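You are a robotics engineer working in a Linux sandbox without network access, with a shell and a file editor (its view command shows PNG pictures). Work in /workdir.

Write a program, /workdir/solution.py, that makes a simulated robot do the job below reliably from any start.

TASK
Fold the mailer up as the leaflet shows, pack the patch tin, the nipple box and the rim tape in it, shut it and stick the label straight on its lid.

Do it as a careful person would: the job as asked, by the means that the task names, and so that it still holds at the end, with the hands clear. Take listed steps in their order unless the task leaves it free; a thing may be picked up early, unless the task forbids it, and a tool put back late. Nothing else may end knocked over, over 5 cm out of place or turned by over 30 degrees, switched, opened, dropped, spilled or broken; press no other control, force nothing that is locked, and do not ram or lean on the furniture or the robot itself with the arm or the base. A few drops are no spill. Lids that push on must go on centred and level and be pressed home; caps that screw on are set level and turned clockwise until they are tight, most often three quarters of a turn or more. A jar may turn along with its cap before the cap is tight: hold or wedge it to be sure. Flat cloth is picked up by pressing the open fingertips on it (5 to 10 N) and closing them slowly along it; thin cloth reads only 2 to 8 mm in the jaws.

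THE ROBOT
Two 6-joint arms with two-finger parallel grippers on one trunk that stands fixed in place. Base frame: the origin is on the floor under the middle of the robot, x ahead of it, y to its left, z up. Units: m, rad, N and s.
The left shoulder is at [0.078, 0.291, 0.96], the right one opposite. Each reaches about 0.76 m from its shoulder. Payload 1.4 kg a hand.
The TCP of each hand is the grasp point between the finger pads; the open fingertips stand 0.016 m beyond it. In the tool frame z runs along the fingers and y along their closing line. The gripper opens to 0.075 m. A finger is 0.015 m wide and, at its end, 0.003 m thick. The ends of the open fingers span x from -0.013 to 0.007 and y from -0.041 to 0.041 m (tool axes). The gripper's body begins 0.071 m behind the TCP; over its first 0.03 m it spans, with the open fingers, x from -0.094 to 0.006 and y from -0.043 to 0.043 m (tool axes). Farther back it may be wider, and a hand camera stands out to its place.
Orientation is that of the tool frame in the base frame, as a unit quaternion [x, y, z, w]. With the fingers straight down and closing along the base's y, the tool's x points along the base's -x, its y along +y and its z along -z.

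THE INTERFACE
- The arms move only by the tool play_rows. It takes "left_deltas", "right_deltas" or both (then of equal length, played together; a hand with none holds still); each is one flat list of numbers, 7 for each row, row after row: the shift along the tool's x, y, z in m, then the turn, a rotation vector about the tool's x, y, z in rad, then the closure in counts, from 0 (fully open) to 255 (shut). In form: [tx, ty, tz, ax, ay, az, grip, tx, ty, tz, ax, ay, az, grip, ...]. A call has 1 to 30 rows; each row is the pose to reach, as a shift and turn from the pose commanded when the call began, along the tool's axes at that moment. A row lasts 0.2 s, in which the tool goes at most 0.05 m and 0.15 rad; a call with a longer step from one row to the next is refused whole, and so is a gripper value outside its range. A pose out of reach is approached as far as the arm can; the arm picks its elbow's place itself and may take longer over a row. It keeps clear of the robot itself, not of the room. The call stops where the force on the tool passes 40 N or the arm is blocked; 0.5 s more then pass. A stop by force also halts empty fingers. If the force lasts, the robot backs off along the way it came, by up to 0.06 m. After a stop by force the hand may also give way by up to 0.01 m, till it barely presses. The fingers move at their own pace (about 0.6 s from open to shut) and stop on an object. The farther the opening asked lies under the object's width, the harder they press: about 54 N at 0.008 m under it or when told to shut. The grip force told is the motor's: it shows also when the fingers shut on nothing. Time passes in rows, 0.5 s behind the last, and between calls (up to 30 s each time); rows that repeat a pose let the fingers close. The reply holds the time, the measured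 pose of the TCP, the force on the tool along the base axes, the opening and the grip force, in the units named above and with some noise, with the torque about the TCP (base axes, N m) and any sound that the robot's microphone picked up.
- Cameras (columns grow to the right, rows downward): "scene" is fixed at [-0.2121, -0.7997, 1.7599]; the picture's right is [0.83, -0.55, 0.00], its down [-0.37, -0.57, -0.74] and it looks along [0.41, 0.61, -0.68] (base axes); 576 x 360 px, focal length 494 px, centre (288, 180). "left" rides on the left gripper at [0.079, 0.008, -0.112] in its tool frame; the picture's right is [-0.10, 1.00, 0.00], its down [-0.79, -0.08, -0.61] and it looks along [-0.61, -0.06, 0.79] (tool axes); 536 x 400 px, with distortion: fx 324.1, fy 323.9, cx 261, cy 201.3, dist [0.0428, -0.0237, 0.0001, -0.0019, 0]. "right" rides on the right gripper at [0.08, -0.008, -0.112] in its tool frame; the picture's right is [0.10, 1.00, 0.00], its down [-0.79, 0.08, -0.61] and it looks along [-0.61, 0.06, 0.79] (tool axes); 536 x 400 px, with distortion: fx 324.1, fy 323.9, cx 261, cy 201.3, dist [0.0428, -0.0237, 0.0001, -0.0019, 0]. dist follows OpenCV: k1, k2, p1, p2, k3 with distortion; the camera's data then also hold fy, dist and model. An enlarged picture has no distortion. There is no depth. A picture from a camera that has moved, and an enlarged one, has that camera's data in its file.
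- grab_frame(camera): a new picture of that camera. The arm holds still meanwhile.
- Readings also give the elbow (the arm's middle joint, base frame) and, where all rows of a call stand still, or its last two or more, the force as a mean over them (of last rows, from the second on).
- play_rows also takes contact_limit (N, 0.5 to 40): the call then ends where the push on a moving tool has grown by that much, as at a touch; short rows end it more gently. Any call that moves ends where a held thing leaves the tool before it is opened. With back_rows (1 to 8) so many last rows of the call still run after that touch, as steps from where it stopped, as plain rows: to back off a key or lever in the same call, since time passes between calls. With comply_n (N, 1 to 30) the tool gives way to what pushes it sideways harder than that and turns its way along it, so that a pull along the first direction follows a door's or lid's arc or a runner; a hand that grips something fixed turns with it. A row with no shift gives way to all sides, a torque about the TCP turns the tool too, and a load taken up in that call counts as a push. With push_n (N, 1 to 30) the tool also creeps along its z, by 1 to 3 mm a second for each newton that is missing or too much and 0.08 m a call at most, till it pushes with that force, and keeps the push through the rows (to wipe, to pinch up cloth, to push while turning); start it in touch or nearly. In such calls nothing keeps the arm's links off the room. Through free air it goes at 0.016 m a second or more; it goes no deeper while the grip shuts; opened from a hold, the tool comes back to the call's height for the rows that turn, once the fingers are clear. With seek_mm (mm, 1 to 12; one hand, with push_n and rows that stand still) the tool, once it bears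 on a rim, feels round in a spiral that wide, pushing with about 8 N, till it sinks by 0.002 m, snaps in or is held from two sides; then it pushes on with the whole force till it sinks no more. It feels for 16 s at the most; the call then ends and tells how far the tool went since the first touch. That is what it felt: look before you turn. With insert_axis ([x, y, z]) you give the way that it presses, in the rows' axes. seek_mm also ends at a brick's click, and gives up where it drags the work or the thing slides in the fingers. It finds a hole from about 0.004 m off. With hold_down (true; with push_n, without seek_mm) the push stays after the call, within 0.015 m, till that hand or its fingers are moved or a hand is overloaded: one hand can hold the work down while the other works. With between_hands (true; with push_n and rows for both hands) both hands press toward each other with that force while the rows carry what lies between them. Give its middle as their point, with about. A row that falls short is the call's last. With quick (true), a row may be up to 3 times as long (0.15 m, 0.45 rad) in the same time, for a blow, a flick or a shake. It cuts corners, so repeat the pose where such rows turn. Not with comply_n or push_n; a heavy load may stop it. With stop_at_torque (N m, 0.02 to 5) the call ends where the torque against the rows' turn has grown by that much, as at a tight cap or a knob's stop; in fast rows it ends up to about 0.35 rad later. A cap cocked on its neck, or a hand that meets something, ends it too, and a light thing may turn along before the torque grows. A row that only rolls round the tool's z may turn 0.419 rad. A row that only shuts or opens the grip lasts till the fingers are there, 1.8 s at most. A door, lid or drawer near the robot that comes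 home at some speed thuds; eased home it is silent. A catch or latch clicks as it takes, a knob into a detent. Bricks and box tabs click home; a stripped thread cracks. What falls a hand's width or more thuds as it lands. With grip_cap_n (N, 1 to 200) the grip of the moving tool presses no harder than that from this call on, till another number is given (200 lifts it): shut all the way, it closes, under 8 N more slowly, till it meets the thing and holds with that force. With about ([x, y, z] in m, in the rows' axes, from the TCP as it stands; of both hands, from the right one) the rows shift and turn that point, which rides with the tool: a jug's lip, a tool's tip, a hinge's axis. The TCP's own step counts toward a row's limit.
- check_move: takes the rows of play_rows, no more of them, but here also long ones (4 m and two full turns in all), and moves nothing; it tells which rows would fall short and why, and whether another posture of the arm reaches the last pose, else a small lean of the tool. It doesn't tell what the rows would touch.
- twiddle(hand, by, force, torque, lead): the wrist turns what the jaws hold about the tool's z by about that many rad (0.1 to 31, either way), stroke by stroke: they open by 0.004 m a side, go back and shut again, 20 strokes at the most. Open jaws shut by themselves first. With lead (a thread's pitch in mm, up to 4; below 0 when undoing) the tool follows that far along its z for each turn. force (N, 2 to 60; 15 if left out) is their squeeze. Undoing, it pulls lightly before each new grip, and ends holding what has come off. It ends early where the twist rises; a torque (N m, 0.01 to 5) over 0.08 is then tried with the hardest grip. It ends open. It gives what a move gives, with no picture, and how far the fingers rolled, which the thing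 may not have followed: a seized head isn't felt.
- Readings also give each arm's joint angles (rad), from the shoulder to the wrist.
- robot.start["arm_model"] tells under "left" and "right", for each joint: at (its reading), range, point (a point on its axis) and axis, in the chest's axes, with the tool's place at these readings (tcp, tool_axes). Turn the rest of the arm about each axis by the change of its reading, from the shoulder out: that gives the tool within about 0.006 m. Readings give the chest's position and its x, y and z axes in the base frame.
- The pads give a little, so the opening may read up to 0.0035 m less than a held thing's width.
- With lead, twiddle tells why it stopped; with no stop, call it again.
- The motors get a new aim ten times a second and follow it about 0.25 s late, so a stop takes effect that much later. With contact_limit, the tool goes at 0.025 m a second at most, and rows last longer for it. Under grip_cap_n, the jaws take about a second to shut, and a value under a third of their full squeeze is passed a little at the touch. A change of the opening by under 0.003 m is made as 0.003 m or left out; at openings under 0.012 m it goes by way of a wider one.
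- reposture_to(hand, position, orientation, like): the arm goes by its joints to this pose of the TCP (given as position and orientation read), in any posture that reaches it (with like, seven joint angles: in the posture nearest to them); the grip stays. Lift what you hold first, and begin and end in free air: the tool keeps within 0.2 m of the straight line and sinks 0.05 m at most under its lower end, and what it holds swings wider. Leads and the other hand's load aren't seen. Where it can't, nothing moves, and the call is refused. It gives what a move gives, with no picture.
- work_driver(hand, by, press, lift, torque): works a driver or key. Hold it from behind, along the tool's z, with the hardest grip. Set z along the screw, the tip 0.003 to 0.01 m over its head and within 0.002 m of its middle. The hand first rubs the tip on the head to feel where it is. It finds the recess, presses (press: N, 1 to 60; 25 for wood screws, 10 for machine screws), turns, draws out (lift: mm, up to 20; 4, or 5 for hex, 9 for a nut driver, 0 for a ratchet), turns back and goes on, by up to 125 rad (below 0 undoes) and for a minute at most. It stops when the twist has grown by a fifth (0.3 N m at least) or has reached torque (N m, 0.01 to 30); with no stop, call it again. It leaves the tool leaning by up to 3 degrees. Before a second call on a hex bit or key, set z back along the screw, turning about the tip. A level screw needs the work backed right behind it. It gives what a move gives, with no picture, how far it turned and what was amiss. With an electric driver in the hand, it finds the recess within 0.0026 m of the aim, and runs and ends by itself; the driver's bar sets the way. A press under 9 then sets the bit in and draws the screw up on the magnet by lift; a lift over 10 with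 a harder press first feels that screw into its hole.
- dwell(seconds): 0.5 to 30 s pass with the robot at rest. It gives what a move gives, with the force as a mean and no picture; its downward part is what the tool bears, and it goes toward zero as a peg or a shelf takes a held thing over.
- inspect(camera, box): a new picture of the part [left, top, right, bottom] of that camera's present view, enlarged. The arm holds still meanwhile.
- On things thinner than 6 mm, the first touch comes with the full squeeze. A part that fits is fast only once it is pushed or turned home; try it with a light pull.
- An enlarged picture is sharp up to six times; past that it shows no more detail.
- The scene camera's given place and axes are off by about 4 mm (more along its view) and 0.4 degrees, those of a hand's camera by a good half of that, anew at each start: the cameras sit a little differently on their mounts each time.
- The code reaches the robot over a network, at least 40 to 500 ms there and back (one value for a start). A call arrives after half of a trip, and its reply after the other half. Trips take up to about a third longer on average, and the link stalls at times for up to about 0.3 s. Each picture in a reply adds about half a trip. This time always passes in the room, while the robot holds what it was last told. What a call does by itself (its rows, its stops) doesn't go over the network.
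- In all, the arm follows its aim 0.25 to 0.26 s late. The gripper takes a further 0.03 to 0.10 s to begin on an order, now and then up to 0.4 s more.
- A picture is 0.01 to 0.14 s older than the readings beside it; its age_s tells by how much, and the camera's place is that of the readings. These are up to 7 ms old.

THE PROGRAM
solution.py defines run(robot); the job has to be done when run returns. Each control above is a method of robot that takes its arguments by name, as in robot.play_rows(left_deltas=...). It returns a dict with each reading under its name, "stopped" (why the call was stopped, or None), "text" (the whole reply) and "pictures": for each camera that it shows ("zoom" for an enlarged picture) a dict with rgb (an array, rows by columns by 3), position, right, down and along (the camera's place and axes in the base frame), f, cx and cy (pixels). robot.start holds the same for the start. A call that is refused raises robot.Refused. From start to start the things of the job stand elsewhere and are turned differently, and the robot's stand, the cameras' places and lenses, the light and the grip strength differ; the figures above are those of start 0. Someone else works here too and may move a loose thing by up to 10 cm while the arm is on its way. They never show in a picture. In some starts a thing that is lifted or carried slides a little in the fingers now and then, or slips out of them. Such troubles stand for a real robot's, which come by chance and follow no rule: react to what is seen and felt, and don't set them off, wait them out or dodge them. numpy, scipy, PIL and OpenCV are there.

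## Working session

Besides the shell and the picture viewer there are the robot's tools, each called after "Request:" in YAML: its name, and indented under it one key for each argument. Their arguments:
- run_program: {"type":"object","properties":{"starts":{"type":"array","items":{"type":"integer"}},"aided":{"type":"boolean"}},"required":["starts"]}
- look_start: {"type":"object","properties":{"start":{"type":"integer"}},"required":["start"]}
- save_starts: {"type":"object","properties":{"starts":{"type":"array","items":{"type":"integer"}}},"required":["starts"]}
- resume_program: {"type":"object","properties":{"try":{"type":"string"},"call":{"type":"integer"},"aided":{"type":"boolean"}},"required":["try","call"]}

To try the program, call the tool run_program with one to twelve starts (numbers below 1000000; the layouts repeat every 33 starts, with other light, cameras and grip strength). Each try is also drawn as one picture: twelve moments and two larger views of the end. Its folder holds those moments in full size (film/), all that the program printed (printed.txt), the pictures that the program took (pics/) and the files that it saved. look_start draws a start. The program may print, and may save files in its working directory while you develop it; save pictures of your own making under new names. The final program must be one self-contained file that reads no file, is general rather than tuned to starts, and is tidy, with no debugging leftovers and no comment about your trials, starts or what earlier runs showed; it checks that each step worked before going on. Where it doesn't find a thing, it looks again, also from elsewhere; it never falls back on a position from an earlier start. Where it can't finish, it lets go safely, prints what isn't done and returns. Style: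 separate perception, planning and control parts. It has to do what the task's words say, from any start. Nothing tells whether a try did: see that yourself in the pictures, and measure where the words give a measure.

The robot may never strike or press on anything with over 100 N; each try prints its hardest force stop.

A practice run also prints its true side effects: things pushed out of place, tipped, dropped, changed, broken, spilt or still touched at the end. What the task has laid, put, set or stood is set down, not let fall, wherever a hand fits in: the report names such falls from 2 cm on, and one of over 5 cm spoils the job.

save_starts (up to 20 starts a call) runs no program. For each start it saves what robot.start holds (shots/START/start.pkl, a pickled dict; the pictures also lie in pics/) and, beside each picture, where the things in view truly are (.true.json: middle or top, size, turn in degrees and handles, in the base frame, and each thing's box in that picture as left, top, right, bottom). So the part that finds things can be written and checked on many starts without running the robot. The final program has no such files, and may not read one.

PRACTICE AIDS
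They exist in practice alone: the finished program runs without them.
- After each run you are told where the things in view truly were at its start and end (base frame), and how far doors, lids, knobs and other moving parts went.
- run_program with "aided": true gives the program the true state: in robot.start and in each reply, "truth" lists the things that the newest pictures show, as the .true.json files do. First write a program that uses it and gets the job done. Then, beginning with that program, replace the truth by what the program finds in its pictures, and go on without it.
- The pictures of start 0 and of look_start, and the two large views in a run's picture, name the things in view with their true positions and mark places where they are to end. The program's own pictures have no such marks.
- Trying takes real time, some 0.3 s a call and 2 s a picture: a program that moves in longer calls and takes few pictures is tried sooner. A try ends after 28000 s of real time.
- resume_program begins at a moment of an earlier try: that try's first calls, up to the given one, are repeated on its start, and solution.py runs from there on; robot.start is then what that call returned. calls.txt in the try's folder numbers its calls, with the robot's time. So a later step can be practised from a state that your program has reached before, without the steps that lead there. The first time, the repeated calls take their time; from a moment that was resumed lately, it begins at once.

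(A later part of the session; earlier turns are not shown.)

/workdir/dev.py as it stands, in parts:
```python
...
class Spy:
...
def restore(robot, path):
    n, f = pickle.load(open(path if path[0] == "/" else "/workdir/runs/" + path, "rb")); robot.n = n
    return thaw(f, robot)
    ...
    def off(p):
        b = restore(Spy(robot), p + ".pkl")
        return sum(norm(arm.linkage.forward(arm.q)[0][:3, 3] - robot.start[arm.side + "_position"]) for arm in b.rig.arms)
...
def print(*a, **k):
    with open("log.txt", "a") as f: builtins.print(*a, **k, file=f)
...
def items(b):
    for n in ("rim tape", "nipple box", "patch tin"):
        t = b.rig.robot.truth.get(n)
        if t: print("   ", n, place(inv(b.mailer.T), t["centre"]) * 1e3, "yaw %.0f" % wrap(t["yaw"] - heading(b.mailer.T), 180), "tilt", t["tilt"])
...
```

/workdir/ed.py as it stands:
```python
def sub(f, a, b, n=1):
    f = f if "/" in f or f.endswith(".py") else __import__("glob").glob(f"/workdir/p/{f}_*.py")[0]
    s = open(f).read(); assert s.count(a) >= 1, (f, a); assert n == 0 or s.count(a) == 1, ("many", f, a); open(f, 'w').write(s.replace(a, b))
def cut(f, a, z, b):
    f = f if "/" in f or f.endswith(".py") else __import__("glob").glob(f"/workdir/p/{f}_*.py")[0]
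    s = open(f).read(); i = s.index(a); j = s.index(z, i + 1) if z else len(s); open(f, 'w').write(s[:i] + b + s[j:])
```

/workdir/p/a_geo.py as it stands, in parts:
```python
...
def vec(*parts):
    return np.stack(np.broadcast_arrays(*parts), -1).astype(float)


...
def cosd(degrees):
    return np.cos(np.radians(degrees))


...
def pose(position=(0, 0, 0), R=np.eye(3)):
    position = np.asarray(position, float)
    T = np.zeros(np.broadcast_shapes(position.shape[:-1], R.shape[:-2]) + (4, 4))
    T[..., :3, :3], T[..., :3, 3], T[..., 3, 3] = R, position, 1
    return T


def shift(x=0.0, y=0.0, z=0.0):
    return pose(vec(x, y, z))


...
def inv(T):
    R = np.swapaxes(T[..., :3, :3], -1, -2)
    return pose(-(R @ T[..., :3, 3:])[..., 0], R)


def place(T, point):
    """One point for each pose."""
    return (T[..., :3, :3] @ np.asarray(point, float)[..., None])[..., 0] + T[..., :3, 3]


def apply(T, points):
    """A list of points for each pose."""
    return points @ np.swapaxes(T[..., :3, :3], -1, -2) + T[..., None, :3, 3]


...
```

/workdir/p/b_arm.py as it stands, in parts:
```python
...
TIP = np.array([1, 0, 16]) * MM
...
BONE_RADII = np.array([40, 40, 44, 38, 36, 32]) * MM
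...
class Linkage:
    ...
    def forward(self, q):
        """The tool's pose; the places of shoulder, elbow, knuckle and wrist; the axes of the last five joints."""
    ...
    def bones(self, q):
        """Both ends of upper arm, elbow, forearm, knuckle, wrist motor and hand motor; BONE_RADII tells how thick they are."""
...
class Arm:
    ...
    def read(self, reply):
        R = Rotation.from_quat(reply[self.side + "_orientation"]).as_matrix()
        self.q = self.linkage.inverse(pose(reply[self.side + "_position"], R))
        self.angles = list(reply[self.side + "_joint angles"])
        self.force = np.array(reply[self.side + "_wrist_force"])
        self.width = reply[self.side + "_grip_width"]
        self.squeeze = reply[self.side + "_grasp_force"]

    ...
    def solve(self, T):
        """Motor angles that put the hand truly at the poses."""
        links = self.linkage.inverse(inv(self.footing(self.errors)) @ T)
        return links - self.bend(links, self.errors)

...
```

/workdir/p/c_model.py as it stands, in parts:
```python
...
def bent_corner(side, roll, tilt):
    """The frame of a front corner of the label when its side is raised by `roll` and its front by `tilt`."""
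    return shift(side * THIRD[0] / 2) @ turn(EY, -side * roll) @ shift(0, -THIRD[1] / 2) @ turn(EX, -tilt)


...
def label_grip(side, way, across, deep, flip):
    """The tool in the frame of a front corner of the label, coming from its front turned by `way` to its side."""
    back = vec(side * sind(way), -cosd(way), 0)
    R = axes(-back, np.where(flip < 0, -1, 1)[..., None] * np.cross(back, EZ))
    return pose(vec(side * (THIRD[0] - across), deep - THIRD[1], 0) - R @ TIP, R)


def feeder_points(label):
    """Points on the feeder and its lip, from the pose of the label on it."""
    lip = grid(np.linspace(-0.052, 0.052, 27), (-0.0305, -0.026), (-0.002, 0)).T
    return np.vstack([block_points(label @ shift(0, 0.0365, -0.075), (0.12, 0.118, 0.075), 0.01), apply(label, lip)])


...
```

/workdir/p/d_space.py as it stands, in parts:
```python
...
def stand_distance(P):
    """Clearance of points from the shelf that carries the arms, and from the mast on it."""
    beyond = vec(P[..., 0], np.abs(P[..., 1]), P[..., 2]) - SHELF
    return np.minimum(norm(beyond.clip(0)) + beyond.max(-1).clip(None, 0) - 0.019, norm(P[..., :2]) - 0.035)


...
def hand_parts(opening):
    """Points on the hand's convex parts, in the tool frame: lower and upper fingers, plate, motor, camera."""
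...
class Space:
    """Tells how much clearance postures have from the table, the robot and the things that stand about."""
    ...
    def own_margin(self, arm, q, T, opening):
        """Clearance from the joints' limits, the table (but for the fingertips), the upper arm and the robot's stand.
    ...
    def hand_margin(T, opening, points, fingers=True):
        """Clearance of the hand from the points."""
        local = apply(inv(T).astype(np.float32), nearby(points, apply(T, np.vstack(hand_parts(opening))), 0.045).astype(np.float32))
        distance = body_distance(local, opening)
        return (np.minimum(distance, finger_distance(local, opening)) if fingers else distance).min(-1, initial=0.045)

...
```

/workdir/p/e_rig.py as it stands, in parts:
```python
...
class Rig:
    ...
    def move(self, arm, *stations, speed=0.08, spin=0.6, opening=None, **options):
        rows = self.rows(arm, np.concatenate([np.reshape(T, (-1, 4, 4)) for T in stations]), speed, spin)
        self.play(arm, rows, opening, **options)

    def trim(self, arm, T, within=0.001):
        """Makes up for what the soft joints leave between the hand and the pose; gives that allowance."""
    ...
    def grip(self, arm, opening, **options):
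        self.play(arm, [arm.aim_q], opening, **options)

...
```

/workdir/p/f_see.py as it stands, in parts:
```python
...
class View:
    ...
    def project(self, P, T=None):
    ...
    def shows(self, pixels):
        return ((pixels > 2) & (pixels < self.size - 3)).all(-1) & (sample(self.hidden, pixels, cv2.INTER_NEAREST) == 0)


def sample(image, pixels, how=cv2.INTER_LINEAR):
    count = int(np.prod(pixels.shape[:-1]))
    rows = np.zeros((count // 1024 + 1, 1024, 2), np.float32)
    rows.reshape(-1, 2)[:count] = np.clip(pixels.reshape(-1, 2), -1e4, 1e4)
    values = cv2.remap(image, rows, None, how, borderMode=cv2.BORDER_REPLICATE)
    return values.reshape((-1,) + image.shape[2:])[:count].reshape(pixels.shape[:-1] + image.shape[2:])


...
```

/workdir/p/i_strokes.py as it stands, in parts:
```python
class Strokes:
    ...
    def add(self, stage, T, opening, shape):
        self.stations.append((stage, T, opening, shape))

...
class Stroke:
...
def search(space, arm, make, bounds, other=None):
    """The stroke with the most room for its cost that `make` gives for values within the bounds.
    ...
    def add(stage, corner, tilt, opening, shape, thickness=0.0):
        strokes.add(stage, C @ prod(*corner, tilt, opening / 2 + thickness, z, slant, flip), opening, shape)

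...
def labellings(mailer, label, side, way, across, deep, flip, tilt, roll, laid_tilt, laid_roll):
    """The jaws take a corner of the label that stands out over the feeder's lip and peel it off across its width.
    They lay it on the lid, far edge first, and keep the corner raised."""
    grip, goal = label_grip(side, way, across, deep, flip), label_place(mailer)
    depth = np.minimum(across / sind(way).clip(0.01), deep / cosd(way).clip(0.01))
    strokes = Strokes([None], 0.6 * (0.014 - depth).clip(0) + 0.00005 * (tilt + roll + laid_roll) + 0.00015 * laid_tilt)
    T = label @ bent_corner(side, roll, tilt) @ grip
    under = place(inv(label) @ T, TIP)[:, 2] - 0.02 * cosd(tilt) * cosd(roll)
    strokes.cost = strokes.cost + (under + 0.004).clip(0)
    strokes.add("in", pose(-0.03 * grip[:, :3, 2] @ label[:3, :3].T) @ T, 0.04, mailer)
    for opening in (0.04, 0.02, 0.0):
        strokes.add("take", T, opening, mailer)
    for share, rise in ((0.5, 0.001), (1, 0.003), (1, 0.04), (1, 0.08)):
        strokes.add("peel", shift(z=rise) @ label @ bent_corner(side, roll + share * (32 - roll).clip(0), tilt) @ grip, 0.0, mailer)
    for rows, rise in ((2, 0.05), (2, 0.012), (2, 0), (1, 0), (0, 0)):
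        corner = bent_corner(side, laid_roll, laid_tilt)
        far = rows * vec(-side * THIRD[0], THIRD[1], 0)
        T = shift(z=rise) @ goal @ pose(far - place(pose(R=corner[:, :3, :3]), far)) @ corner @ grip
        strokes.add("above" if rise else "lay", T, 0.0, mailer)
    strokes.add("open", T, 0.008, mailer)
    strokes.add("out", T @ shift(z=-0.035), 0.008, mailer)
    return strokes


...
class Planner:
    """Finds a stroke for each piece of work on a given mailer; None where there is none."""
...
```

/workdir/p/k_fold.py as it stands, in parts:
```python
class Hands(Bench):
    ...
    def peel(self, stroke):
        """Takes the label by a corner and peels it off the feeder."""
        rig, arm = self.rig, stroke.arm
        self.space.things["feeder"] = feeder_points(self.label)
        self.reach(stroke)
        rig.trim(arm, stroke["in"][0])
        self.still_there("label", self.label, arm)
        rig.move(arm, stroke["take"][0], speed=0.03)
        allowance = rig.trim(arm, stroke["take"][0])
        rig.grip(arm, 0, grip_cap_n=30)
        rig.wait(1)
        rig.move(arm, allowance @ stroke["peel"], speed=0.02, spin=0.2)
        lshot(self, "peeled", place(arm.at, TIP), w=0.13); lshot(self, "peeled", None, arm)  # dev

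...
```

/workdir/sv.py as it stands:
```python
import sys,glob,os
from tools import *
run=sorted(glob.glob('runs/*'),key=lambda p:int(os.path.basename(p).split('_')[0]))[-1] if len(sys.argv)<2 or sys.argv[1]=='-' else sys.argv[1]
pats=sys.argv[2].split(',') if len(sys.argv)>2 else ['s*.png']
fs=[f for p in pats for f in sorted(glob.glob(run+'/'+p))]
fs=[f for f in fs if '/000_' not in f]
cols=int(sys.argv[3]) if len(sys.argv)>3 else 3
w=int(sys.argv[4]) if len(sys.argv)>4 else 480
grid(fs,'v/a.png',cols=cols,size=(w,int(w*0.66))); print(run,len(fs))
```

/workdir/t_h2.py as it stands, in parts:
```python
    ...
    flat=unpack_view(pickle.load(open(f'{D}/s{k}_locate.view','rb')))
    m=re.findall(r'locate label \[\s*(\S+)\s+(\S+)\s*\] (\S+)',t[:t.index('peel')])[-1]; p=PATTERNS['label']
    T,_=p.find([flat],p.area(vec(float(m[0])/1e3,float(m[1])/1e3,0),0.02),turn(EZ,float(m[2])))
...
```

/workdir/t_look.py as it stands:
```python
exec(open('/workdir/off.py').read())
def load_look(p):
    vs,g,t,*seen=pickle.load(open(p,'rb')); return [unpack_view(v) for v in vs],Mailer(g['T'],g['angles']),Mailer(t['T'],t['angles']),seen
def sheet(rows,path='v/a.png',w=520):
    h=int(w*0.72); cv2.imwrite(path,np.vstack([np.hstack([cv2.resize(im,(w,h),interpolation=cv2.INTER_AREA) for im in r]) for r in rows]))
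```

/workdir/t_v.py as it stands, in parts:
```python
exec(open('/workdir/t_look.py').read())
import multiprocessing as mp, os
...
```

View /workdir/v/a.png

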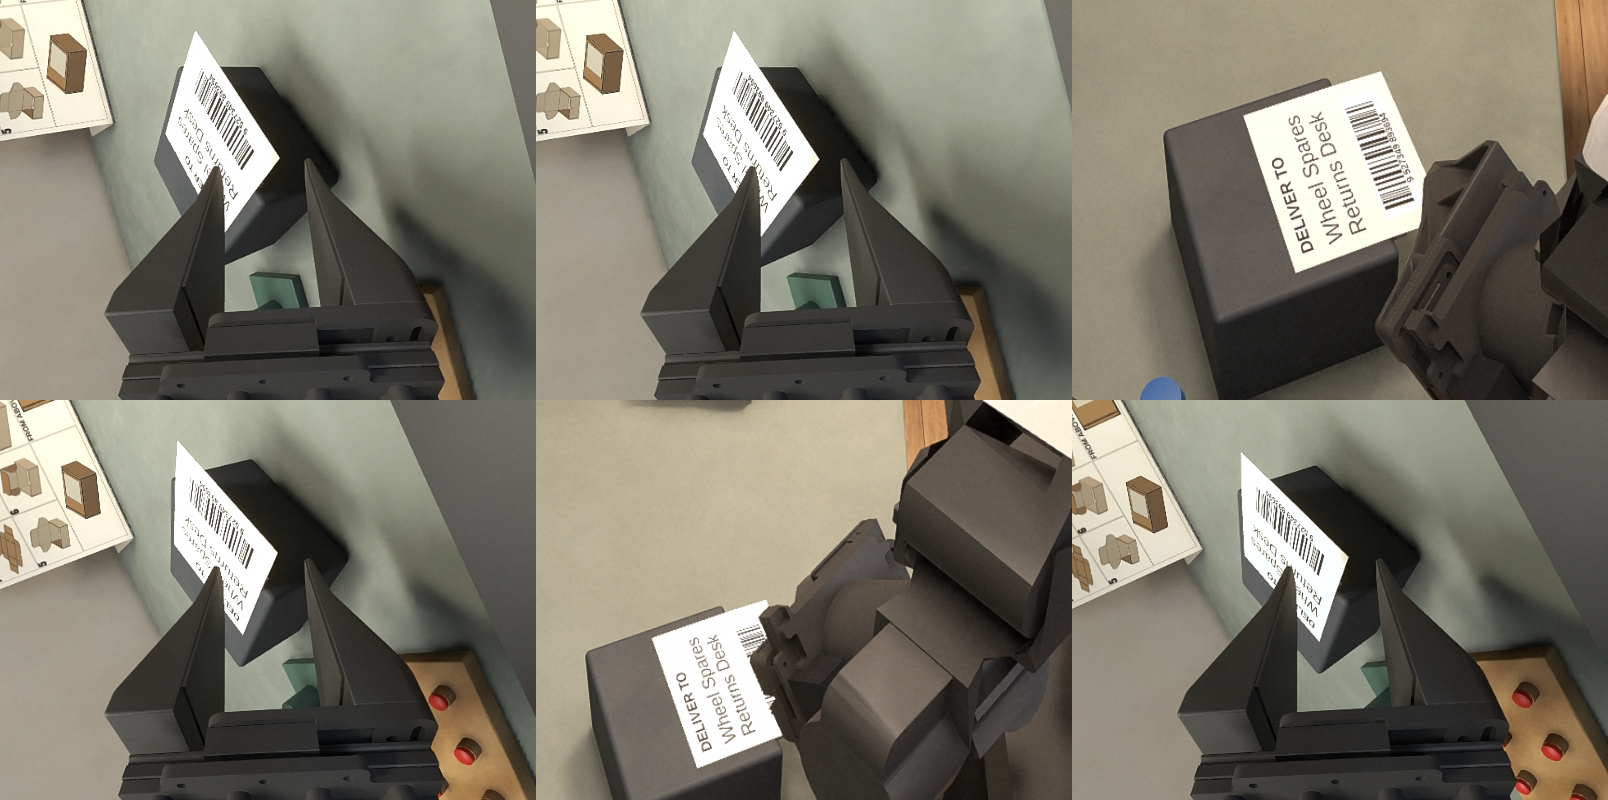

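```bash
cd /workdir && cat p/d_space.py p/b_arm.py
```

```text
# ---------------------------------------------------------------- model of the free space

RANDOM = np.random.default_rng(0)
TABLE = 0.73
SHELF = np.array([0.145, 0.42, 0.85])


def stand_distance(P):
    """Clearance of points from the shelf that carries the arms, and from the mast on it."""
    beyond = vec(P[..., 0], np.abs(P[..., 1]), P[..., 2]) - SHELF
    return np.minimum(norm(beyond.clip(0)) + beyond.max(-1).clip(None, 0) - 0.019, norm(P[..., :2]) - 0.035)


def finger_distance(P, opening):
    """Rough signed distance of points in the tool frame from the fingers."""
    x, y, up = P[..., 0], np.abs(P[..., 1]) - opening / 2, 0.016 - P[..., 2]
    slant = np.minimum((-x - 0.0045 - up) * 0.71, (-x + 0.06 - 2.2 * up) * 0.41)
    outer = y - 0.003 - np.maximum(0.17 * up, 0.33 * up - 0.0045)
    return np.maximum.reduce([-up, up - 0.08, x - 0.0065, -x - 0.094, slant, 0.04 * up - y, outer])


def body_distance(P, opening):
    """Rough signed distance of points in the tool frame from the gripper's body, its motor and the camera."""
    x, y, z = P[..., 0], np.abs(P[..., 1]), P[..., 2]
    plate = np.maximum.reduce([np.abs(x + 0.044) - 0.05, y - np.maximum(0.043, opening / 2 + 0.024), np.abs(z + 0.075) - 0.013])
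    motor = np.maximum(np.hypot(x + 0.044, y) - 0.03, np.abs(z + 0.14) - 0.055)
    camera = np.maximum.reduce([np.abs(x - 0.042) - 0.057, y - 0.02, np.abs(z + 0.12) - 0.016])
    return np.minimum.reduce([plate, motor, camera])


def nearby(P, corners, margin):
    """Those of the points that lie within a margin of the box round the corners."""
    corners = corners.reshape(-1, 3)
    return P[((P > corners.min(0) - margin) & (P < corners.max(0) + margin)).all(1)]


def line_distance(P, a, b, most=0.09):
    """The least distance of the points from each line between a and b, up to the most that matters."""
    P, a, way = (part.astype(np.float32) for part in (nearby(P, np.array([a, b]), most), a, b - a))
    length = dot(way, way)[..., None]
    ahead = way @ P.T - dot(way, a)[..., None]
    along = np.clip(ahead / length, 0, 1)
    squares = dot(P, P) - 2 * a @ P.T + dot(a, a)[..., None] + along * (along * length - 2 * ahead)
    return np.sqrt(squares.min(-1, initial=most ** 2).clip(0))


@lru_cache(64)
def hand_parts(opening):
    """Points on the hand's convex parts, in the tool frame: lower and upper fingers, plate, motor, camera."""
    half = opening / 2 / MM
    wide = max(43, half + 24)
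    levels = [grid(xs, np.add(ys, half), [z]).T for xs, ys, z in (((-4.5, 6.5), (0, 3), 16), ((-29, 6.5), (1, 8), -12),
                                                                 ((-56, -25, 6.5), (2, 17), -40), ((-93, -44, 6.5), (3, 22), -54))]
    fingers = [np.vstack(part) * [1, side, 1] for part in (levels[:3], levels[2:]) for side in SIDES]
    plate = grid((-94, -60, -27, 6.5), (-wide, -wide / 2, 0, wide / 2, wide), (-62, -88)).T
    angle, z = grid(np.arange(0, 360, 45), (-110, -135, -160, -190))
    camera = grid((-15, 25, 65, 99), (-20, 20), (-104, -136)).T
    return [part * MM for part in (*fingers, plate, vec(-44 + 30 * cosd(angle), 30 * sind(angle), z), camera)]


def arm_parts(arm, q, opening):
    """Points on the convex parts of a hand and its arm."""
    ball, T = unit(np.vstack([np.eye(3), -np.eye(3), grid(SIDES, SIDES, SIDES).T])), arm.true(q)
    parts = [apply(T, part) for part in hand_parts(opening)]
    for a, b, radius in zip(*arm.linkage.bones(q), BONE_RADII):
        spine = np.linspace(a, b, 2 + int(norm(b - a) / 0.035))
        parts += [np.vstack([c + radius * ball, d + radius * ball]) for c, d in zip(spine, spine[1:])]
    return parts


def arm_points(arm, q, opening):
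    return np.unique(np.vstack(arm_parts(arm, q, opening)), axis=0)


class Space:
    """Tells how much clearance postures have from the table, the robot and the things that stand about."""

    def __init__(self, table):
        self.table, self.front, self.tray = table, 0.0, None
        self.things = {}

    def fixed(self, without=()):
        return np.vstack([np.zeros((0, 3))] + [points for name, points in self.things.items() if name not in without])

    def own_margin(self, arm, q, T, opening):
        """Clearance from the joints' limits, the table (but for the fingertips), the upper arm and the robot's stand.
        The robot guards its stand by the motors' readings, and as if the jaws were open."""
        local = np.vstack(hand_parts(opening))
        hand = apply(T, local)
        starts, ends = arm.linkage.bones(q)
        joints, shoulder, upper = ends[..., 2:, :], starts[..., :1, :], ends[..., :1, :] - starts[..., :1, :]
        along = (dot(hand - shoulder, upper) / dot(upper, upper)).clip(-0.2, 1)
        low = hand[..., 2] - self.table + np.interp(local[:, 2], [-0.04, -0.012, 0.016], [0, 0.01, 1])
        guarded = apply(arm.linkage.forward(q)[0], np.vstack(hand_parts(OPEN)))
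        hand_room = np.minimum.reduce([low, stand_distance(guarded), norm(hand - shoulder - along[..., None] * upper) - 0.056])
        joint_room = np.minimum(joints[..., 2] - self.table, stand_distance(joints)) - BONE_RADII[2:]
        return np.minimum.reduce([arm.linkage.room(q) * 0.12, hand_room.min(-1), joint_room.min(-1)])

    @staticmethod
    def hand_margin(T, opening, points, fingers=True):
        """Clearance of the hand from the points."""
        local = apply(inv(T).astype(np.float32), nearby(points, apply(T, np.vstack(hand_parts(opening))), 0.045).astype(np.float32))
        distance = body_distance(local, opening)
        return (np.minimum(distance, finger_distance(local, opening)) if fingers else distance).min(-1, initial=0.045)

    def arm_margin(self, arm, q, T, opening, points, fingers=True):
        """Clearance of the hand and the arm from the points."""
        starts, ends = np.moveaxis(arm.linkage.bones(q), -2, 1)
        bones = [line_distance(points, a, b) - radius for a, b, radius in zip(starts, ends, BONE_RADII)]
        return np.minimum.reduce([self.hand_margin(T, opening, points, fingers), *bones])

    def margin(self, arm, T, opening, points, touched=None, other=None, q=None, spare=0.0):
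        """The least of all clearances for each pose. The fingers may meet the points in `touched`;
        `other` are points on the other arm. The robot's own limits count as so much roomier as `spare` says."""
        shape = T.shape[:-2]
        T = T.reshape(-1, 4, 4)
        q = arm.solve(T) if q is None else q.reshape(-1, 6)
        result = self.own_margin(arm, q, T, opening) + spare
        for group, fingers, kept in ((other, True, 0.018 - spare), (points, True, 0.0), (touched, False, 0.0)):
            alive = np.flatnonzero(result > -0.004)
            for i in (np.array_split(alive, len(alive) // 200 + 1) if group is not None and len(alive) else ()):
                result[i] = np.minimum(result[i], self.arm_margin(arm, q[i], T[i], opening, group, fingers) - kept)
        return result.reshape(shape)

    def route(self, arm, goal, opening, points, other):
        """Legs from the arm's aim to the goal posture: out of the narrows, through free air, and into the narrows."""
        def margin(q):
            T = arm.true(q)
            load = apply(T, TIP[None] if arm.load is None else arm.load)
            room = np.minimum(self.margin(arm, T, opening, points, other=other, q=q, spare=0.012), load[..., 2].min(-1) - self.table)
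            return room if arm.load is None else np.minimum(room, np.minimum(tree.query(load)[0], stand_distance(load)).min(-1))

        def stand_off(q):
            if margin(q) > 0.028:
                return q
            ways = unit(grid(*[(-1, -0.4, 0, 0.4, 1)] * 2, (0, 0.4, 1)).T)
            tracks = arm.solve(pose(ways[:, None] * np.linspace(0.01, 0.07, 7)[:, None]) @ arm.true(q))
            room = margin(tracks).clip(None, 0.028)
            best = np.argmax(room.sum(1) + 3 * room.min(1) + 2 * room[:, -1])
            return tracks[best, room[best].argmax()]

        def clear(wanted, a, b):
            q = np.linspace(a, b, 4 + int(np.abs(b - a).max() / 0.05))
            return all(margin(q[offset::4]).min() > wanted for offset in (2, 0, 1, 3))

        def detour(*vias):
            return np.abs(np.diff([start, *vias, end], axis=0) * [1, 1, 1, 0.6, 0.6, 0.3]).sum()

        tree = cKDTree(np.vstack([points, other]))
        start, end = stand_off(arm.aim_q), stand_off(goal)
        for wanted in np.minimum((0.022, 0.012), margin(np.array([start, end])).min() - 0.003):
            if clear(wanted, start, end):
                return [start], [end], [goal]
            stray = RANDOM.uniform(0.2, 1.6, (600, 1)) * (RANDOM.normal(size=(600, 6)) * [0.06, 0.06, 0.04, 0.25, 0.25, 0.25] + [0, 0, 0.08, 0, 0, 0])
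            middle = arm.true(start + RANDOM.uniform(-0.2, 1.2, (600, 1)).clip(0, 1) * (end - start))
            q = arm.solve(pose(middle[:, :3, 3] + stray[:, :3], rot(stray[:, 3:]) @ middle[:, :3, :3]))
            vias, near, far = sorted(q[margin(q) > wanted + 0.005], key=detour), [], []
            for via in vias[:20] + vias[20::4]:
                reached, leads_on = clear(wanted, start, via), clear(wanted, via, end)
                if reached and leads_on:
                    return [start], [via, end], [goal]
                near, far = near + [via] * reached, far + [via] * leads_on
            for pair in sorted(itertools.product(near, far), key=lambda pair: detour(*pair))[::1 + len(near) * len(far) // 120]:
                if clear(wanted, *pair):
                    return [start], [*pair, end], [goal]
        raise Trouble(f"the {arm.side} hand finds no free way to {np.round(arm.true(goal)[:3, 3], 3)}")

# ---------------------------------------------------------------- model of the arms

JOINTS = [0, 1, 3, 4, 5, 6]
OPEN = 75 * MM
TIP = np.array([1, 0, 16]) * MM

# An arm's errors: joint zeros, camera mount (shift, turn), foot shift, foot tilt.
ERROR_MEAN = np.array([0, -6, 5, 7, 0, 0, 0.3, 0, 3.4, 2, 1, 0, 4, 0, -1.5, 0, -17]) / 1000
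ERROR_MIRRORED = np.array([-2, 0, 0, 0, 2, 5, 0, 0, 0, 0, 0, 0, 0, 0.7, 0, 10, 0]) / 1000
ERROR_SPREAD = np.array([15, 12, 10, 35, 40, 40, 2.2, 2.2, 2.7, 4, 4, 4, 4, 3, 3, 5, 5]) / 1000
FLEX = np.array([1.0, 0.2, 13.5, 15, -10]) / 1000
MASSES = np.array([1.2, 0.9, 0.4, 0.4, 0.8])
BONE_RADII = np.array([40, 40, 44, 38, 36, 32]) * MM
STIFFNESS = np.array([250, 220, 95, 18, 13, 10])


class Linkage:
    """Closed-form kinematics. Angles: swing, lift, elbow, wrist pitch, wrist side, roll."""

    def __init__(self, model, chest):
        points = apply(chest, np.array(model["point"])[JOINTS])
        ways = unit(np.array(model["axis"])[JOINTS] @ chest[:3, :3].T)
        u, _, vt = np.linalg.svd(np.array(model["tool_axes"]).T)
        tool = chest @ pose(model["tcp"], u @ vt)
        along = np.linalg.lstsq(np.stack([ways[4], -ways[5]], 1), points[5] - points[4], rcond=None)[0][0]
        wrist = points[4] + along * ways[4]
        self.wrist = place(inv(tool), wrist)
        self.foot = points[0]
        self.shoulder = np.array([norm((points[1] - points[0])[:2]), points[1][2]])
        self.links = norm(np.array([points[2] - points[1], points[3] - points[2], wrist - points[3]]))
        mirror = np.sign(ways[0][2])
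        signs = np.array([mirror, 1, 1, 1, mirror, mirror])
        zeros = np.array([0, 0, 0.24, -0.24, np.pi / 2, 0])
        self.limits = np.sort((np.array(model["range"])[JOINTS] - zeros[:, None]) * signs[:, None], 1)

    @staticmethod
    def plane(swing):
        ahead = vec(np.cos(swing), np.sin(swing), 0)
        return ahead, np.cross(EZ, ahead), lambda a: np.sin(a)[..., None] * ahead + np.cos(a)[..., None] * EZ

    def forward(self, q):
        """The tool's pose; the places of shoulder, elbow, knuckle and wrist; the axes of the last five joints."""
        ahead, left, along = self.plane(q[..., 0])
        pitches = np.cumsum(q[..., 1:4], -1)
        joints = [self.foot * [1, 1, 0] + self.shoulder[0] * ahead + self.shoulder[1] * EZ]
        for i in range(3):
            joints.append(joints[-1] + self.links[i] * along(pitches[..., i]))
        across = along(pitches[..., 2] + np.pi / 2)
        z = np.cos(q[..., 4:5]) * along(pitches[..., 2]) - np.sin(q[..., 4:5]) * left
        R = axes(z, np.cos(q[..., 5:]) * across + np.sin(q[..., 5:]) * np.cross(z, across))
        return pose(joints[3] - R @ self.wrist, R), np.stack(joints, -2), np.stack([left, left, left, across, z], -2)

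    def bones(self, q):
        """Both ends of upper arm, elbow, forearm, knuckle, wrist motor and hand motor; BONE_RADII tells how thick they are."""
        T, joints, ways = self.forward(q)
        shoulder, elbow, knuckle, wrist = np.moveaxis(joints, -2, 0)
        line = unit(knuckle - elbow)
        corner = elbow + 0.014 * line + 0.058 * np.cross(line, ways[..., 0, :])
        return (np.stack([shoulder, elbow, corner, knuckle, wrist, wrist], -2),
                np.stack([elbow, corner, knuckle, wrist, wrist - 0.07 * ways[..., 3, :], wrist + 0.05 * T[..., :3, 2]], -2))

    def inverse(self, T):
        """Angles for the poses; one that is too far gets an elbow angle below zero."""
        x, z, wrist = T[..., :3, 0], T[..., :3, 2], place(T, self.wrist)
        swing = np.arctan2(wrist[..., 1] - self.foot[1], wrist[..., 0] - self.foot[0])
        ahead, left, along = self.plane(swing)
        pitch = np.arctan2(dot(z, ahead), z[..., 2]) % (2 * np.pi)
        span = wrist - self.links[2] * along(pitch) - self.foot * [1, 1, 0] - self.shoulder[0] * ahead - self.shoulder[1] * EZ
        upper, lower = self.links[:2]
        cosine = (dot(span, span) - upper ** 2 - lower ** 2) / (2 * upper * lower)
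        elbow = np.arccos(np.clip(cosine, -1, 1))
        lift = (np.arctan2(dot(span, ahead), span[..., 2]) + 1) % (2 * np.pi) - 1
        lift = lift - np.arctan2(lower * np.sin(elbow), upper + lower * np.cos(elbow))
        across = along(pitch + np.pi / 2)
        return vec(swing, lift, elbow - np.maximum(cosine - 1, 0), pitch - lift - elbow,
                   -np.arcsin(np.clip(dot(z, left), -1, 1)), np.arctan2(dot(np.cross(across, x), z), dot(across, x)))

    def room(self, q):
        """How far (rad) the postures stay from the limits and from a stretched elbow or a wrist turned square."""
        room = np.minimum(q - self.limits[:, 0], self.limits[:, 1] - q)
        room[..., 2] = np.minimum(room[..., 2], (q[..., 2] - 0.25) / 2)
        room[..., 4] -= 0.15
        return room.min(-1)


class Arm:
    """One arm: what it was told, what it reads, and where its hand truly is."""

    def __init__(self, side, start):
        self.side = side
        self.sign = 1 if side == "left" else -1
        self.linkage = Linkage(start["arm_model"][side], pose(start["chest position"], np.array(start["chest axes"]).T))
        self.errors = self.usual_errors()
        self.mount = None
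        self.read(start)
        self.aim_q = self.q
        self.opening = OPEN
        self.trail = []
        self.load = None

    def usual_errors(self):
        return ERROR_MEAN + self.sign * ERROR_MIRRORED

    def read(self, reply):
        R = Rotation.from_quat(reply[self.side + "_orientation"]).as_matrix()
        self.q = self.linkage.inverse(pose(reply[self.side + "_position"], R))
        self.angles = list(reply[self.side + "_joint angles"])
        self.force = np.array(reply[self.side + "_wrist_force"])
        self.width = reply[self.side + "_grip_width"]
        self.squeeze = reply[self.side + "_grasp_force"]

    def bend(self, q, errors):
        """What the links' angles have beyond the motors' readings."""
        T, joints, ways = self.linkage.forward(q)
        hand = place(T, self.linkage.wrist + [0.02, 0, 0.05])[..., None, :]
        centres = np.concatenate([(joints[..., :2, :] + joints[..., 1:3, :]) / 2, joints[..., 2:, :], hand], -2)
        moments = np.cumsum((centres * MASSES[:, None])[..., ::-1, :], -2)[..., ::-1, :]
        levers = moments - np.cumsum(MASSES[::-1])[::-1, None] * joints[..., [0, 1, 2, 3, 3], :]
        sag = FLEX * -9.81 * np.cross(ways, levers)[..., 2]
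        return errors[:6] + np.concatenate([0 * sag[..., :1], sag], -1)

    def footing(self, errors):
        R, foot = rot([errors[15], errors[16], 0]), self.linkage.foot
        return pose(foot - R @ foot + errors[12:15], R)

    def true(self, q, errors=None):
        errors = self.errors if errors is None else errors
        return self.footing(errors) @ self.linkage.forward(q + self.bend(q, errors))[0]

    def camera(self, q, errors=None):
        errors = self.errors if errors is None else errors
        return self.true(q, errors) @ self.mount @ twist(errors[6:12])

    def solve(self, T):
        """Motor angles that put the hand truly at the poses."""
        links = self.linkage.inverse(inv(self.footing(self.errors)) @ T)
        return links - self.bend(links, self.errors)

    def pushing(self, T, force, point=TIP):
        """The aims that make a point of the hand push with this force while it is held up at the poses."""
        q = self.solve(T)
        near = place(self.linkage.forward(q[..., None, :] + 1e-6 * np.eye(7, 6))[0], np.asarray(point)[..., None, :])
        return self.true(q + dot(near[..., :6, :] - near[..., 6:, :], np.asarray(force)[..., None, :]) / 1e-6 / STIFFNESS)

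    @property
    def at(self):
        return self.true(self.q)

    @property
    def aim(self):
        return self.true(self.aim_q)
```

```bash
cd /workdir && cat off.py | head -30; cat > t_47.py <<'E'
exec(open('/workdir/off.py').read())
import json
class Dummy: pass
b=restore(Dummy(),'097_start47/s71.pkl'); b.planner=Planner(b.space,b.rig.arms)
arm=b.rig.left
print({k:(v.min(0)*1e3,v.max(0)*1e3) for k,v in b.space.things.items()})
print(arm.errors*1e3)
for x in ([71,0.016,0.006,-0.018,29,31,26,33],[70,0.013,0.006,-0.358,18,37,16,31],[72,0.015,0.006,-0.448,15,40,5,33]):
    s=labellings(b.mailer,b.label,-1,*np.array([x]).T)
    for st,T,o,_ in s.stations[:2]:
        T=T[0]; q=arm.solve(T); J=arm.linkage.forward(q)[1]
        hand=apply(T,np.vstack(hand_parts(o)))
        a,e=arm.linkage.bones(q)
        print(st,place(T,TIP)*1e3,place(inv(b.mailer.T)@T,TIP)*1e3,np.round(q,2),'joints',J.ravel()*1e3,'motor',e[4]*1e3,'stand hand %.1f'%(stand_distance(hand).min()*1e3),hand[stand_distance(hand).argmin()]*1e3,'bones',(stand_distance(e)-BONE_RADII)*1e3)
        print('  own %.1f'%(b.space.own_margin(arm,q,T,o)*1e3),'cam',place(T,[0.08,0,-0.112])*1e3,'plate',place(T,[-0.094,0,-0.075])*1e3, 'feeder %.1f'%(Space.hand_margin(T[None],o,feeder_points(b.label))[0]*1e3))
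E
python3 t_47.py
```

```text
import glob, pickle, sys, time, json
for f in sorted(glob.glob("/workdir/p/[a-y]_*.py")): exec(open(f).read())
np.set_printoptions(precision=3, suppress=True, linewidth=200)
class Dummy:
    def __init__(s, n=3): s.start = pickle.load(open(f'/workdir/shots/{n}/start.pkl', 'rb')); s.n = 0
exec(open('/workdir/dev.py').read()); del print; np.set_printoptions(precision=3)
import tools
def pic(p): return View(tools.load(p))
def truth_of(n):
    out={}
    for c in ('scene','left','right'):
        d=json.load(open(f'/workdir/shots/{n}/pics/000_{c}.true.json'))
        for t in (d if isinstance(d,list) else d['things']): out[t['name']]=t
    return list(out.values())
{'feeder': (array([272.476, 263.058, 730.   ]), array([456.018, 435.846, 809.   ])), 'driver': (array([374.5, 444.5, 730. ]), array([ 449.5,  927. , 1120. ])), 'tray': (array([ 340.086, -408.663,  742.   ]), array([ 591.311, -262.569,  742.   ]))}
[-18.641 -10.176  -3.781  17.373 -37.993 -71.665  -0.988  -0.939  -2.961   3.605   4.032  -2.452   1.212   2.542  -4.197  10.134 -16.674]
in [272.129 363.715 824.178] [-480.294 -135.935   92.678] [1.   0.36 2.19 0.82 0.91 0.06] joints [  70.871  316.713  960.     121.474  394.971 1206.933  198.12   513.508  997.862  188.965  499.349  925.768] motor [225.975 556.587 909.827] stand hand 20.0 [183.054 425.041 857.146] bones [297.933 319.482 119.835  61.195 114.683  50.094]
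  own 8.9 cam [157.679 369.246 921.623] plate [272.049 490.463 859.407] feeder 20.7
take [292.811 341.983 824.178] [-458.987 -114.815   92.678] [ 0.87  0.31  2.25  0.65  0.93 -0.14] joints [  72.898  315.213  960.     125.269  377.395 1211.101  213.77   482.472  999.528  210.134  478.155  925.705] motor [255.096 531.539 920.368] stand hand 38.9 [160.076 331.879 905.93 ] bones [302.101 322.304 113.042  58.567 116.796  58.419]
  own 27.7 cam [178.36  347.513 921.623] plate [292.73  468.731 859.407] feeder 8.6
in [268.81  365.253 823.324] [-481.763 -139.284   91.824] [0.98 0.26 2.25 0.76 0.89 0.18] joints [  71.118  316.55   960.     108.218  372.112 1215.338  191.54   496.895 1012.549  186.649  489.57   939.036] motor [225.245 547.372 930.71 ] stand hand 19.0 [148.557 381.949 887.794] bones [306.338 329.582 122.745  63.425 115.813  51.67 ]
  own 12.7 cam [144.891 366.338 908.575] plate [275.4   483.792 879.991] feeder 21.7
take [289.868 343.885 823.324] [-460.828 -117.796   91.824] [ 0.85  0.21  2.31  0.59  0.9  -0.02] joints [  73.209  314.946  960.     109.644  356.449 1218.091  206.545  466.829 1012.999  208.21   468.726  939.003] motor [254.364 521.301 941.389] stand hand 19.8 [148.316 334.093 888.68 ] bones [297.931 331.481 117.414  62.546 119.855  61.369]
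  own 13.2 cam [165.948 344.97  908.575] plate [296.457 462.424 879.991] feeder 8.0
in [269.947 364.266 821.675] [-480.8   -138.128   90.175] [0.95 0.25 2.24 0.76 0.86 0.21] joints [  71.699  316.148  960.     109.275  368.333 1215.98   199.62   493.802 1016.652  195.116  487.548  943.015] motor [235.797 544.045 935.729] stand hand 17.6 [127.932 359.753 886.601] bones [306.98  331.466 127.27   68.404 121.013  57.359]
  own 10.6 cam [146.131 368.631 906.972] plate [283.37  479.425 883.838] feeder 20.1
take [290.246 342.176 821.675] [-459.128 -117.383   90.175] [0.82 0.2  2.29 0.61 0.87 0.02] joints [  73.706  314.495  960.     110.126  353.279 1218.516  213.989  463.88  1016.981  215.934  465.951  942.997] motor [263.817 516.941 945.683] stand hand 17.7 [148.231 337.663 886.601] bones [295.045 333.224 122.924  68.664 125.749  67.515]
  own 11.1 cam [166.43  346.541 906.972] plate [303.669 457.335 883.838] feeder 6.3
```

```bash
cd /workdir && cat > t_47b.py <<'E'
exec(open('/workdir/off.py').read())
import re
for f in sorted(glob.glob('runs/09[3567]_start*/log.txt')):
    L=open(f).read().split('\n')
    for i,l in enumerate(L):
        if l.startswith('peel '):
            x=eval(re.search(r'\[[^\]]*\]',l)[0]); way,across,deep,flip,tilt,roll=np.array([x]).T[:6]
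            g=label_grip(-1,way,across,deep,flip); T=(bent_corner(-1,roll,tilt)@g)[0]; n=T[:3,1]*np.sign(T[2,1])
            tip=place(T,TIP); low=tip-0.02*n; cross=tip-n*tip[2]/n[2]
            lab=[m for m in L[:i] if m.startswith('locate label')][-1][13:]
            res=[m for m in L[i:i+9] if m.startswith(('held','TROUBLE'))]
            print(f[5:-8],lab,x[:6],'under %.0f'%(low[2]*1e3),'cross in by',np.round((cross[:2]+[0.05,0.046])*1e3),re.sub(' +',' ',res[0])[:48] if res else '')
E
python3 t_47b.py
```

```text
093_start13 [468.5 356. ] -83 0.81 [43, 0.013, 0.008, 34, 0.925, 15] under -14 cross in by [12.  8.] 
093_start16 [400.6 490.4] -84 0.84 [49, 0.014, 0.006, 13, 23, 9] under -6 cross in by [14.  3.] 
093_start17 [306.2 322.7] -102 0.83 [43, 0.013, 0.009, 32, 10, 17] under -9 cross in by [12.  8.] 
093_start18 [418.  405.7] -93 0.70 [51, 0.012, 0.006, 16, 21, 15] under -4 cross in by [11.  2.] 
093_start20 [464.3 277.3] -67 0.78 [59, 0.012, 0.007, 19, 18, 0.486] under -12 cross in by [12.  6.] 
093_start5 [350.2 354.6] -69 0.74 [54, 0.013, 0.009, 28, 19, 10] under -8 cross in by [13.  7.] 
093_start9 [345.1 360.3] -94 0.79 [52, 0.012, 0.007, 25, 12, 20] under -6 cross in by [11.  5.] 
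095_start26 [281.2 416.8] -94 0.83 [48, 0.018, 0.008, 29, 9, 13] under -12 cross in by [18.  7.] 
095_start27 [372.7 346.6] -109 0.80 [44, 0.011, 0.009, 25, 12, 15] under -9 cross in by [10.  7.] 
095_start29 [371.2 423.2] -76 0.79 [53, 0.017, 0.008, 26, 17, 11] under -9 cross in by [17.  6.] 
095_start31 [332.9 448.5] -95 0.80 [49, 0.015, 0.009, 20, 20, 13] under -7 cross in by [15.  6.] 
095_start35 [501.5 321.2] -101 0.80 [49, 0.014, 0.009, 19, 20, 15] under -6 cross in by [13.  6.] 
095_start48 [335.8 329.7] -93 0.82 [41, 0.019, 0.009, 33, 5, 8] under -16 cross in by [19.  9.] 
095_start55 [403.  267.6] -53 0.78 [1, 0.016, 0.01, 32, 5, 24] under -10 cross in by [14.  9.] 
096_start36 [418.8 419.1] -116 0.82 [11, 0.012, 0.01, -0.79, 17, 20] under -5 cross in by [11.  7.] held [ -5.4 4.9 -0.1 -13. 2.4 -2.2] 0.46
096_start37 [277.4 410.9] -87 0.83 [50, 0.014, 0.006, -0.899, 22, 15] under -4 cross in by [13.  2.] held [ -5.1 0.4 0.3 -10. -0.6 -0.5] 0.23
096_start39 [444.2 324.7] -83 0.80 [48, 0.015, 0.007, -1, 24, 15] under -4 cross in by [14.  3.] held [-5.1 -4.3 0.1 -2.5 6.4 2.1] 0.34
096_start40 [447.7 435.6] -113 0.84 [19, 0.012, 0.009, -0.338, 18, 31] under 0 cross in by [8. 4.] held [-14. -6.4 0.2 6.5 -2.3 -5.3] 0.36
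096_start56 [490.7 227.3] -82 0.78 [50, 0.018, 0.008, -0.77, 26, 11] under -5 cross in by [18.  4.] held [ -4.3 6.4 -0.2 -13.4 6. 0.5] 0.48
096_start57 [335.3 487. ] -84 0.80 [54, 0.017, 0.007, -0.495, 18, 25] under -4 cross in by [15.  3.] held [-2.6 -1.7 -0.4 -8.6 3.7 0.1] 0.26
096_start58 [382.6 425.7] -59 0.80 [52, 0.015, 0.009, -0.472, 26, 14] under -4 cross in by [14.  4.] held [ -4.1 9.8 0.1 -16.8 3.9 -1. ] 0.51
096_start61 [394.1 498. ] -104 0.84 [31, 0.012, 0.008, -1, 27, 10] under -4 cross in by [12.  3.] held [-1.5 -2.5 0.1 -7.7 3.4 -0.9] 0.30
096_start63 [459.2 474. ] -110 0.79 [28, 0.016, 0.013, -0.883, 27, 28] under -1 cross in by [14.  6.] held [-9.5 -1.3 -0. -1.6 7.3 -1. ] 0.34
096_start68 [501.  321.3] -101 0.84 [45, 0.013, 0.008, -0.78, 26, 11] under -4 cross in by [13.  4.] held [ -1.7 5.7 -0. -14.4 2.6 -0.5] 0.41
097_start114 [334.4 329.3] -93 0.86 [53, 0.019, 0.009, -0.517, 29, 21] under -1 cross in by [18.  3.] held [-5.5 5.2 0. 0. 0. -0.8] 0.98
097_start33 [370.6 486.2] -125 0.82 [7, 0.014, 0.012, -0.549, 28, 14] under -4 cross in by [13.  7.] held [-0.2 4.7 0. 0. 0. -1.5] 0.99
097_start41 [486.9 429.2] -75 0.82 [54, 0.012, 0.007, -0.937, 25, 11] under -4 cross in by [12.  3.] held [-6.6 2. 0. 0. 0. 1. ] 0.97
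097_start43 [294.1 394.9] -108 0.79 [51, 0.02, 0.008, -0.213, 23, 22] under -4 cross in by [19.  4.] held [-2.2 7. 0. 0. 0. 1.7] 0.98
097_start44 [322.6 330.1] -96 0.81 [52, 0.011, 0.007, -0.851, 26, 10] under -4 cross in by [11.  2.] held [-9. 5.4 0. 0. 0. 1.9] 0.97
097_start47 [337.1 333.7] -66 0.83 [71, 0.016, 0.006, -0.018, 29, 31] under 4 cross in by [13. -3.] TROUBLE stopped in row 1 (left hand): the force 
097_start47 [337.1 333.7] -66 0.83 [70, 0.013, 0.006, -0.358, 18, 37] under 3 cross in by [ 8. -0.] held [ 5.7 -16.2 0. 0. 0. 0.3] 0.35
097_start47 [338.1 332.5] -65 0.83 [72, 0.015, 0.006, -0.448, 15, 40] under 2 cross in by [9. 1.] TROUBLE stopped in row 1 (left hand): the force 
097_start54 [410.2 454.1] -109 0.87 [6, 0.013, 0.009, -0.769, 22, 14] under -5 cross in by [12.  5.] held [ 0.6 0.7 0. 0. 0. -0.8] 0.97
097_start64 [332.  449.3] -94 0.83 [53, 0.018, 0.008, -0.137, 23, 19] under -4 cross in by [17.  4.] held [-2.3 3.6 0. 0. 0. 0.2] 0.96
097_start65 [443.6 318.2] -128 0.81 [32, 0.013, 0.011, -0.579, 20, 21] under -4 cross in by [12.  7.] held [-5.2 6.9 0. 0. 0. -0.1] 0.95
097_start67 [429.5 468.5] -68 0.80 [51, 0.013, 0.006, -0.931, 26, 10] under -4 cross in by [13.  1.] held [-3.2 6.1 0. 0. 0. 1. ] 0.95
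097_start89 [488.5 227.9] -82 0.78 [53, 0.011, 0.006, -0.909, 19, 15] under -5 cross in by [10.  3.] held [-5. 8.9 0. 0. 0. 1.5] 0.97
097_start90 [334.7 488.5] -85 0.84 [51, 0.016, 0.007, -0.548, 16, 26] under -4 cross in by [14.  4.] held [-1.4 8.4 0. 0. 0. -1. ] 0.97
```

```bash
cd /workdir && python3 - <<'E'
from ed import *
sub('i','''    under = place(inv(label) @ T, TIP)[:, 2] - 0.02 * cosd(tilt) * cosd(roll)
    strokes.cost = strokes.cost + (under + 0.004).clip(0)
    strokes.add("in", pose(-0.03 * grip[:, :3, 2] @ label[:3, :3].T) @ T, 0.04, mailer)
    for opening in (0.04, 0.02, 0.0):
        strokes.add("take", T, opening, mailer)
''','''    dip = (place(inv(label) @ T, TIP)[:, 2] - 0.02 * cosd(tilt) * cosd(roll) + 0.005).clip(0)
    strokes.cost = strokes.cost + 0.5 * dip
    strokes.add("in", pose(-0.03 * grip[:, :3, 2] @ label[:3, :3].T) @ shift(z=-dip) @ T, 0.04, mailer)
    for stage, height, opening in (("under", -dip, 0.04), ("under", -dip, 0.016), ("take", 0 * dip, 0.016), ("take", 0 * dip, 0.0)):
        strokes.add(stage, shift(z=height) @ T, opening, mailer)
''')
sub('i','''    """The jaws take a corner of the label that stands out over the feeder's lip and peel it off across its width.''',
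'''    """The jaws scoop up a corner of the label that stands out over the feeder's lip and peel it off across its width.''')
sub('k','''        rig.move(arm, stroke["take"][0], speed=0.03)
        allowance = rig.trim(arm, stroke["take"][0])
        rig.grip(arm, 0, grip_cap_n=30)
''','''        rig.move(arm, stroke["under"][0], speed=0.03)
        allowance = rig.trim(arm, stroke["under"][0])
        rig.grip(arm, stroke.opening("take"))
        rig.move(arm, allowance @ stroke["take"][0], speed=0.02)
        rig.grip(arm, 0, grip_cap_n=30)
''')
E
grep 'scout\|locate [rnp]' runs/097_start33/log.txt | cut -c1-150; python3 sv.py runs/097_start33 's[0-3]*_look.png' 6 270
```

```text
scout rim tape [(array([ 460.8, -266.6]), 0.7), (array([ 463. , -277.3]), 1.83), (array([ 464.7, -278.8]), 1.85)]
scout nipple box [(array([ 480.4, -205.4]), 1.51)]
scout patch tin [(array([ 487.3, -127.5]), 0.79)]
scout label [(array([369.8, 482.7]), 0.77), (array([372.6, 486.9]), 1.74)]
locate rim tape [ 479.6 -342.7] 0 0.82
locate rim tape [ 480.1 -343.9] 0 0.97
locate rim tape [402.7 -34.1] 0 0.81
locate nipple box [ 477.3 -268.7] -2 0.51
locate nipple box [ 479.2 -271.2] -1 0.52
locate nipple box [360.9 -79.7] 177 0.32
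locate nipple box [351.3 -28.5] 87 0.52
locate patch tin [ 470.3 -197. ] 8 0.56
locate patch tin [ 471.2 -198.7] 8 0.87
locate patch tin [381.7  31. ] -2 0.79
runs/097_start33 22
```

View /workdir/v/a.png

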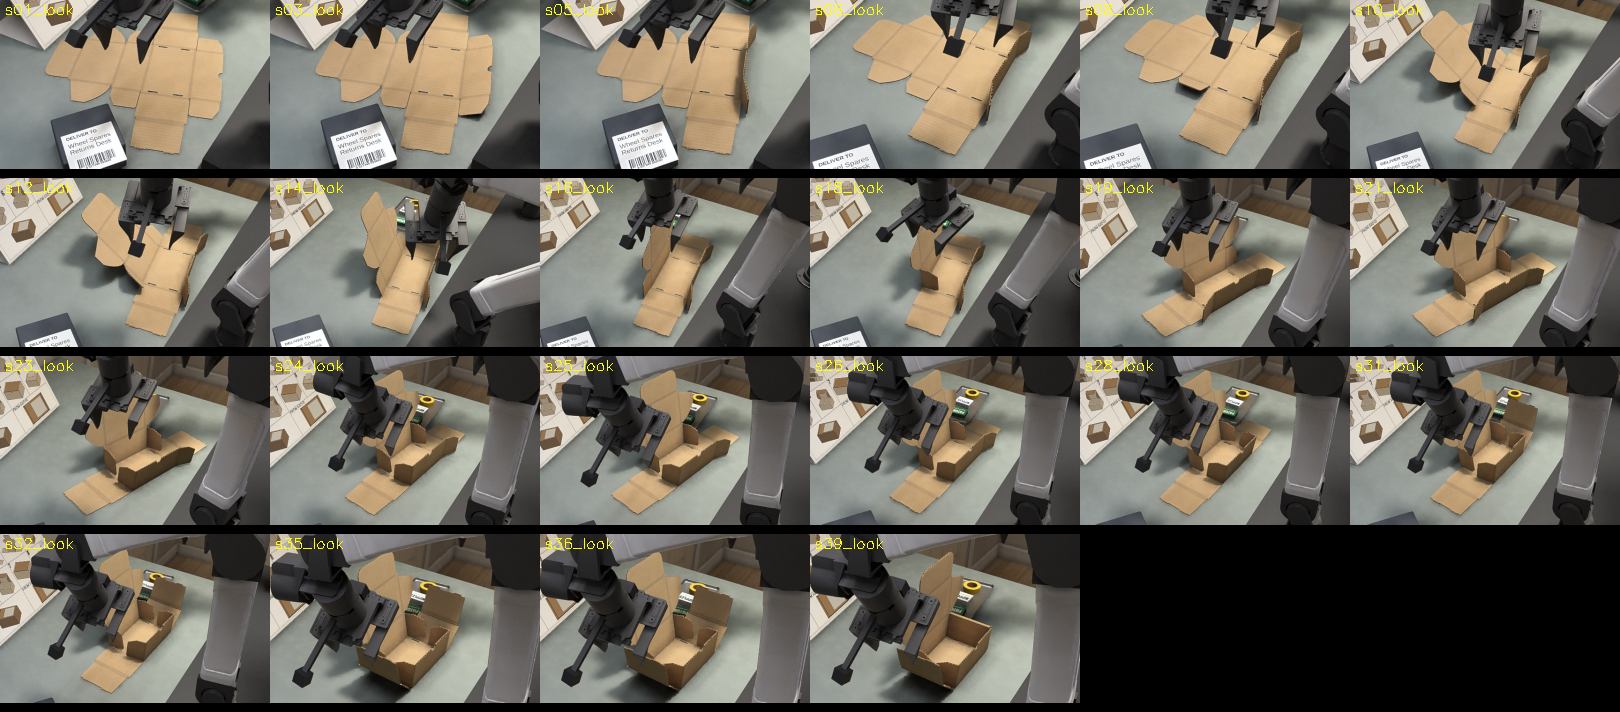

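```bash
cd /workdir && cat > t_33.py <<'E'
exec(open('/workdir/t_look.py').read())
rows=[]
for p in sorted(glob.glob('runs/097_start33/s[0-2]?_look.look'))[2:14]:
    views,guess,res,_=load_look(p)
    out=[]
    for v in views[1:]:
        P=vec(*np.meshgrid(np.arange(0.68,0.2,-0.002),np.arange(0.1,-0.42,-0.002),indexing='ij'),0.735)
        px=v.project(P); im=sample(v.rgb,px)*v.shows(px)[...,None]
        out.append(im)
    im=np.where(out[1].any(2,keepdims=True),out[1],out[0])[:,:,::-1].copy()
    cv2.putText(im,p[-13:-10],(5,20),0,0.6,(0,255,255),2); rows.append(im)
cv2.imwrite('v/a.png',np.vstack([np.hstack(rows[:6]),np.hstack(rows[6:12])]))
E
python3 t_33.py
```

```text
(no output)
```

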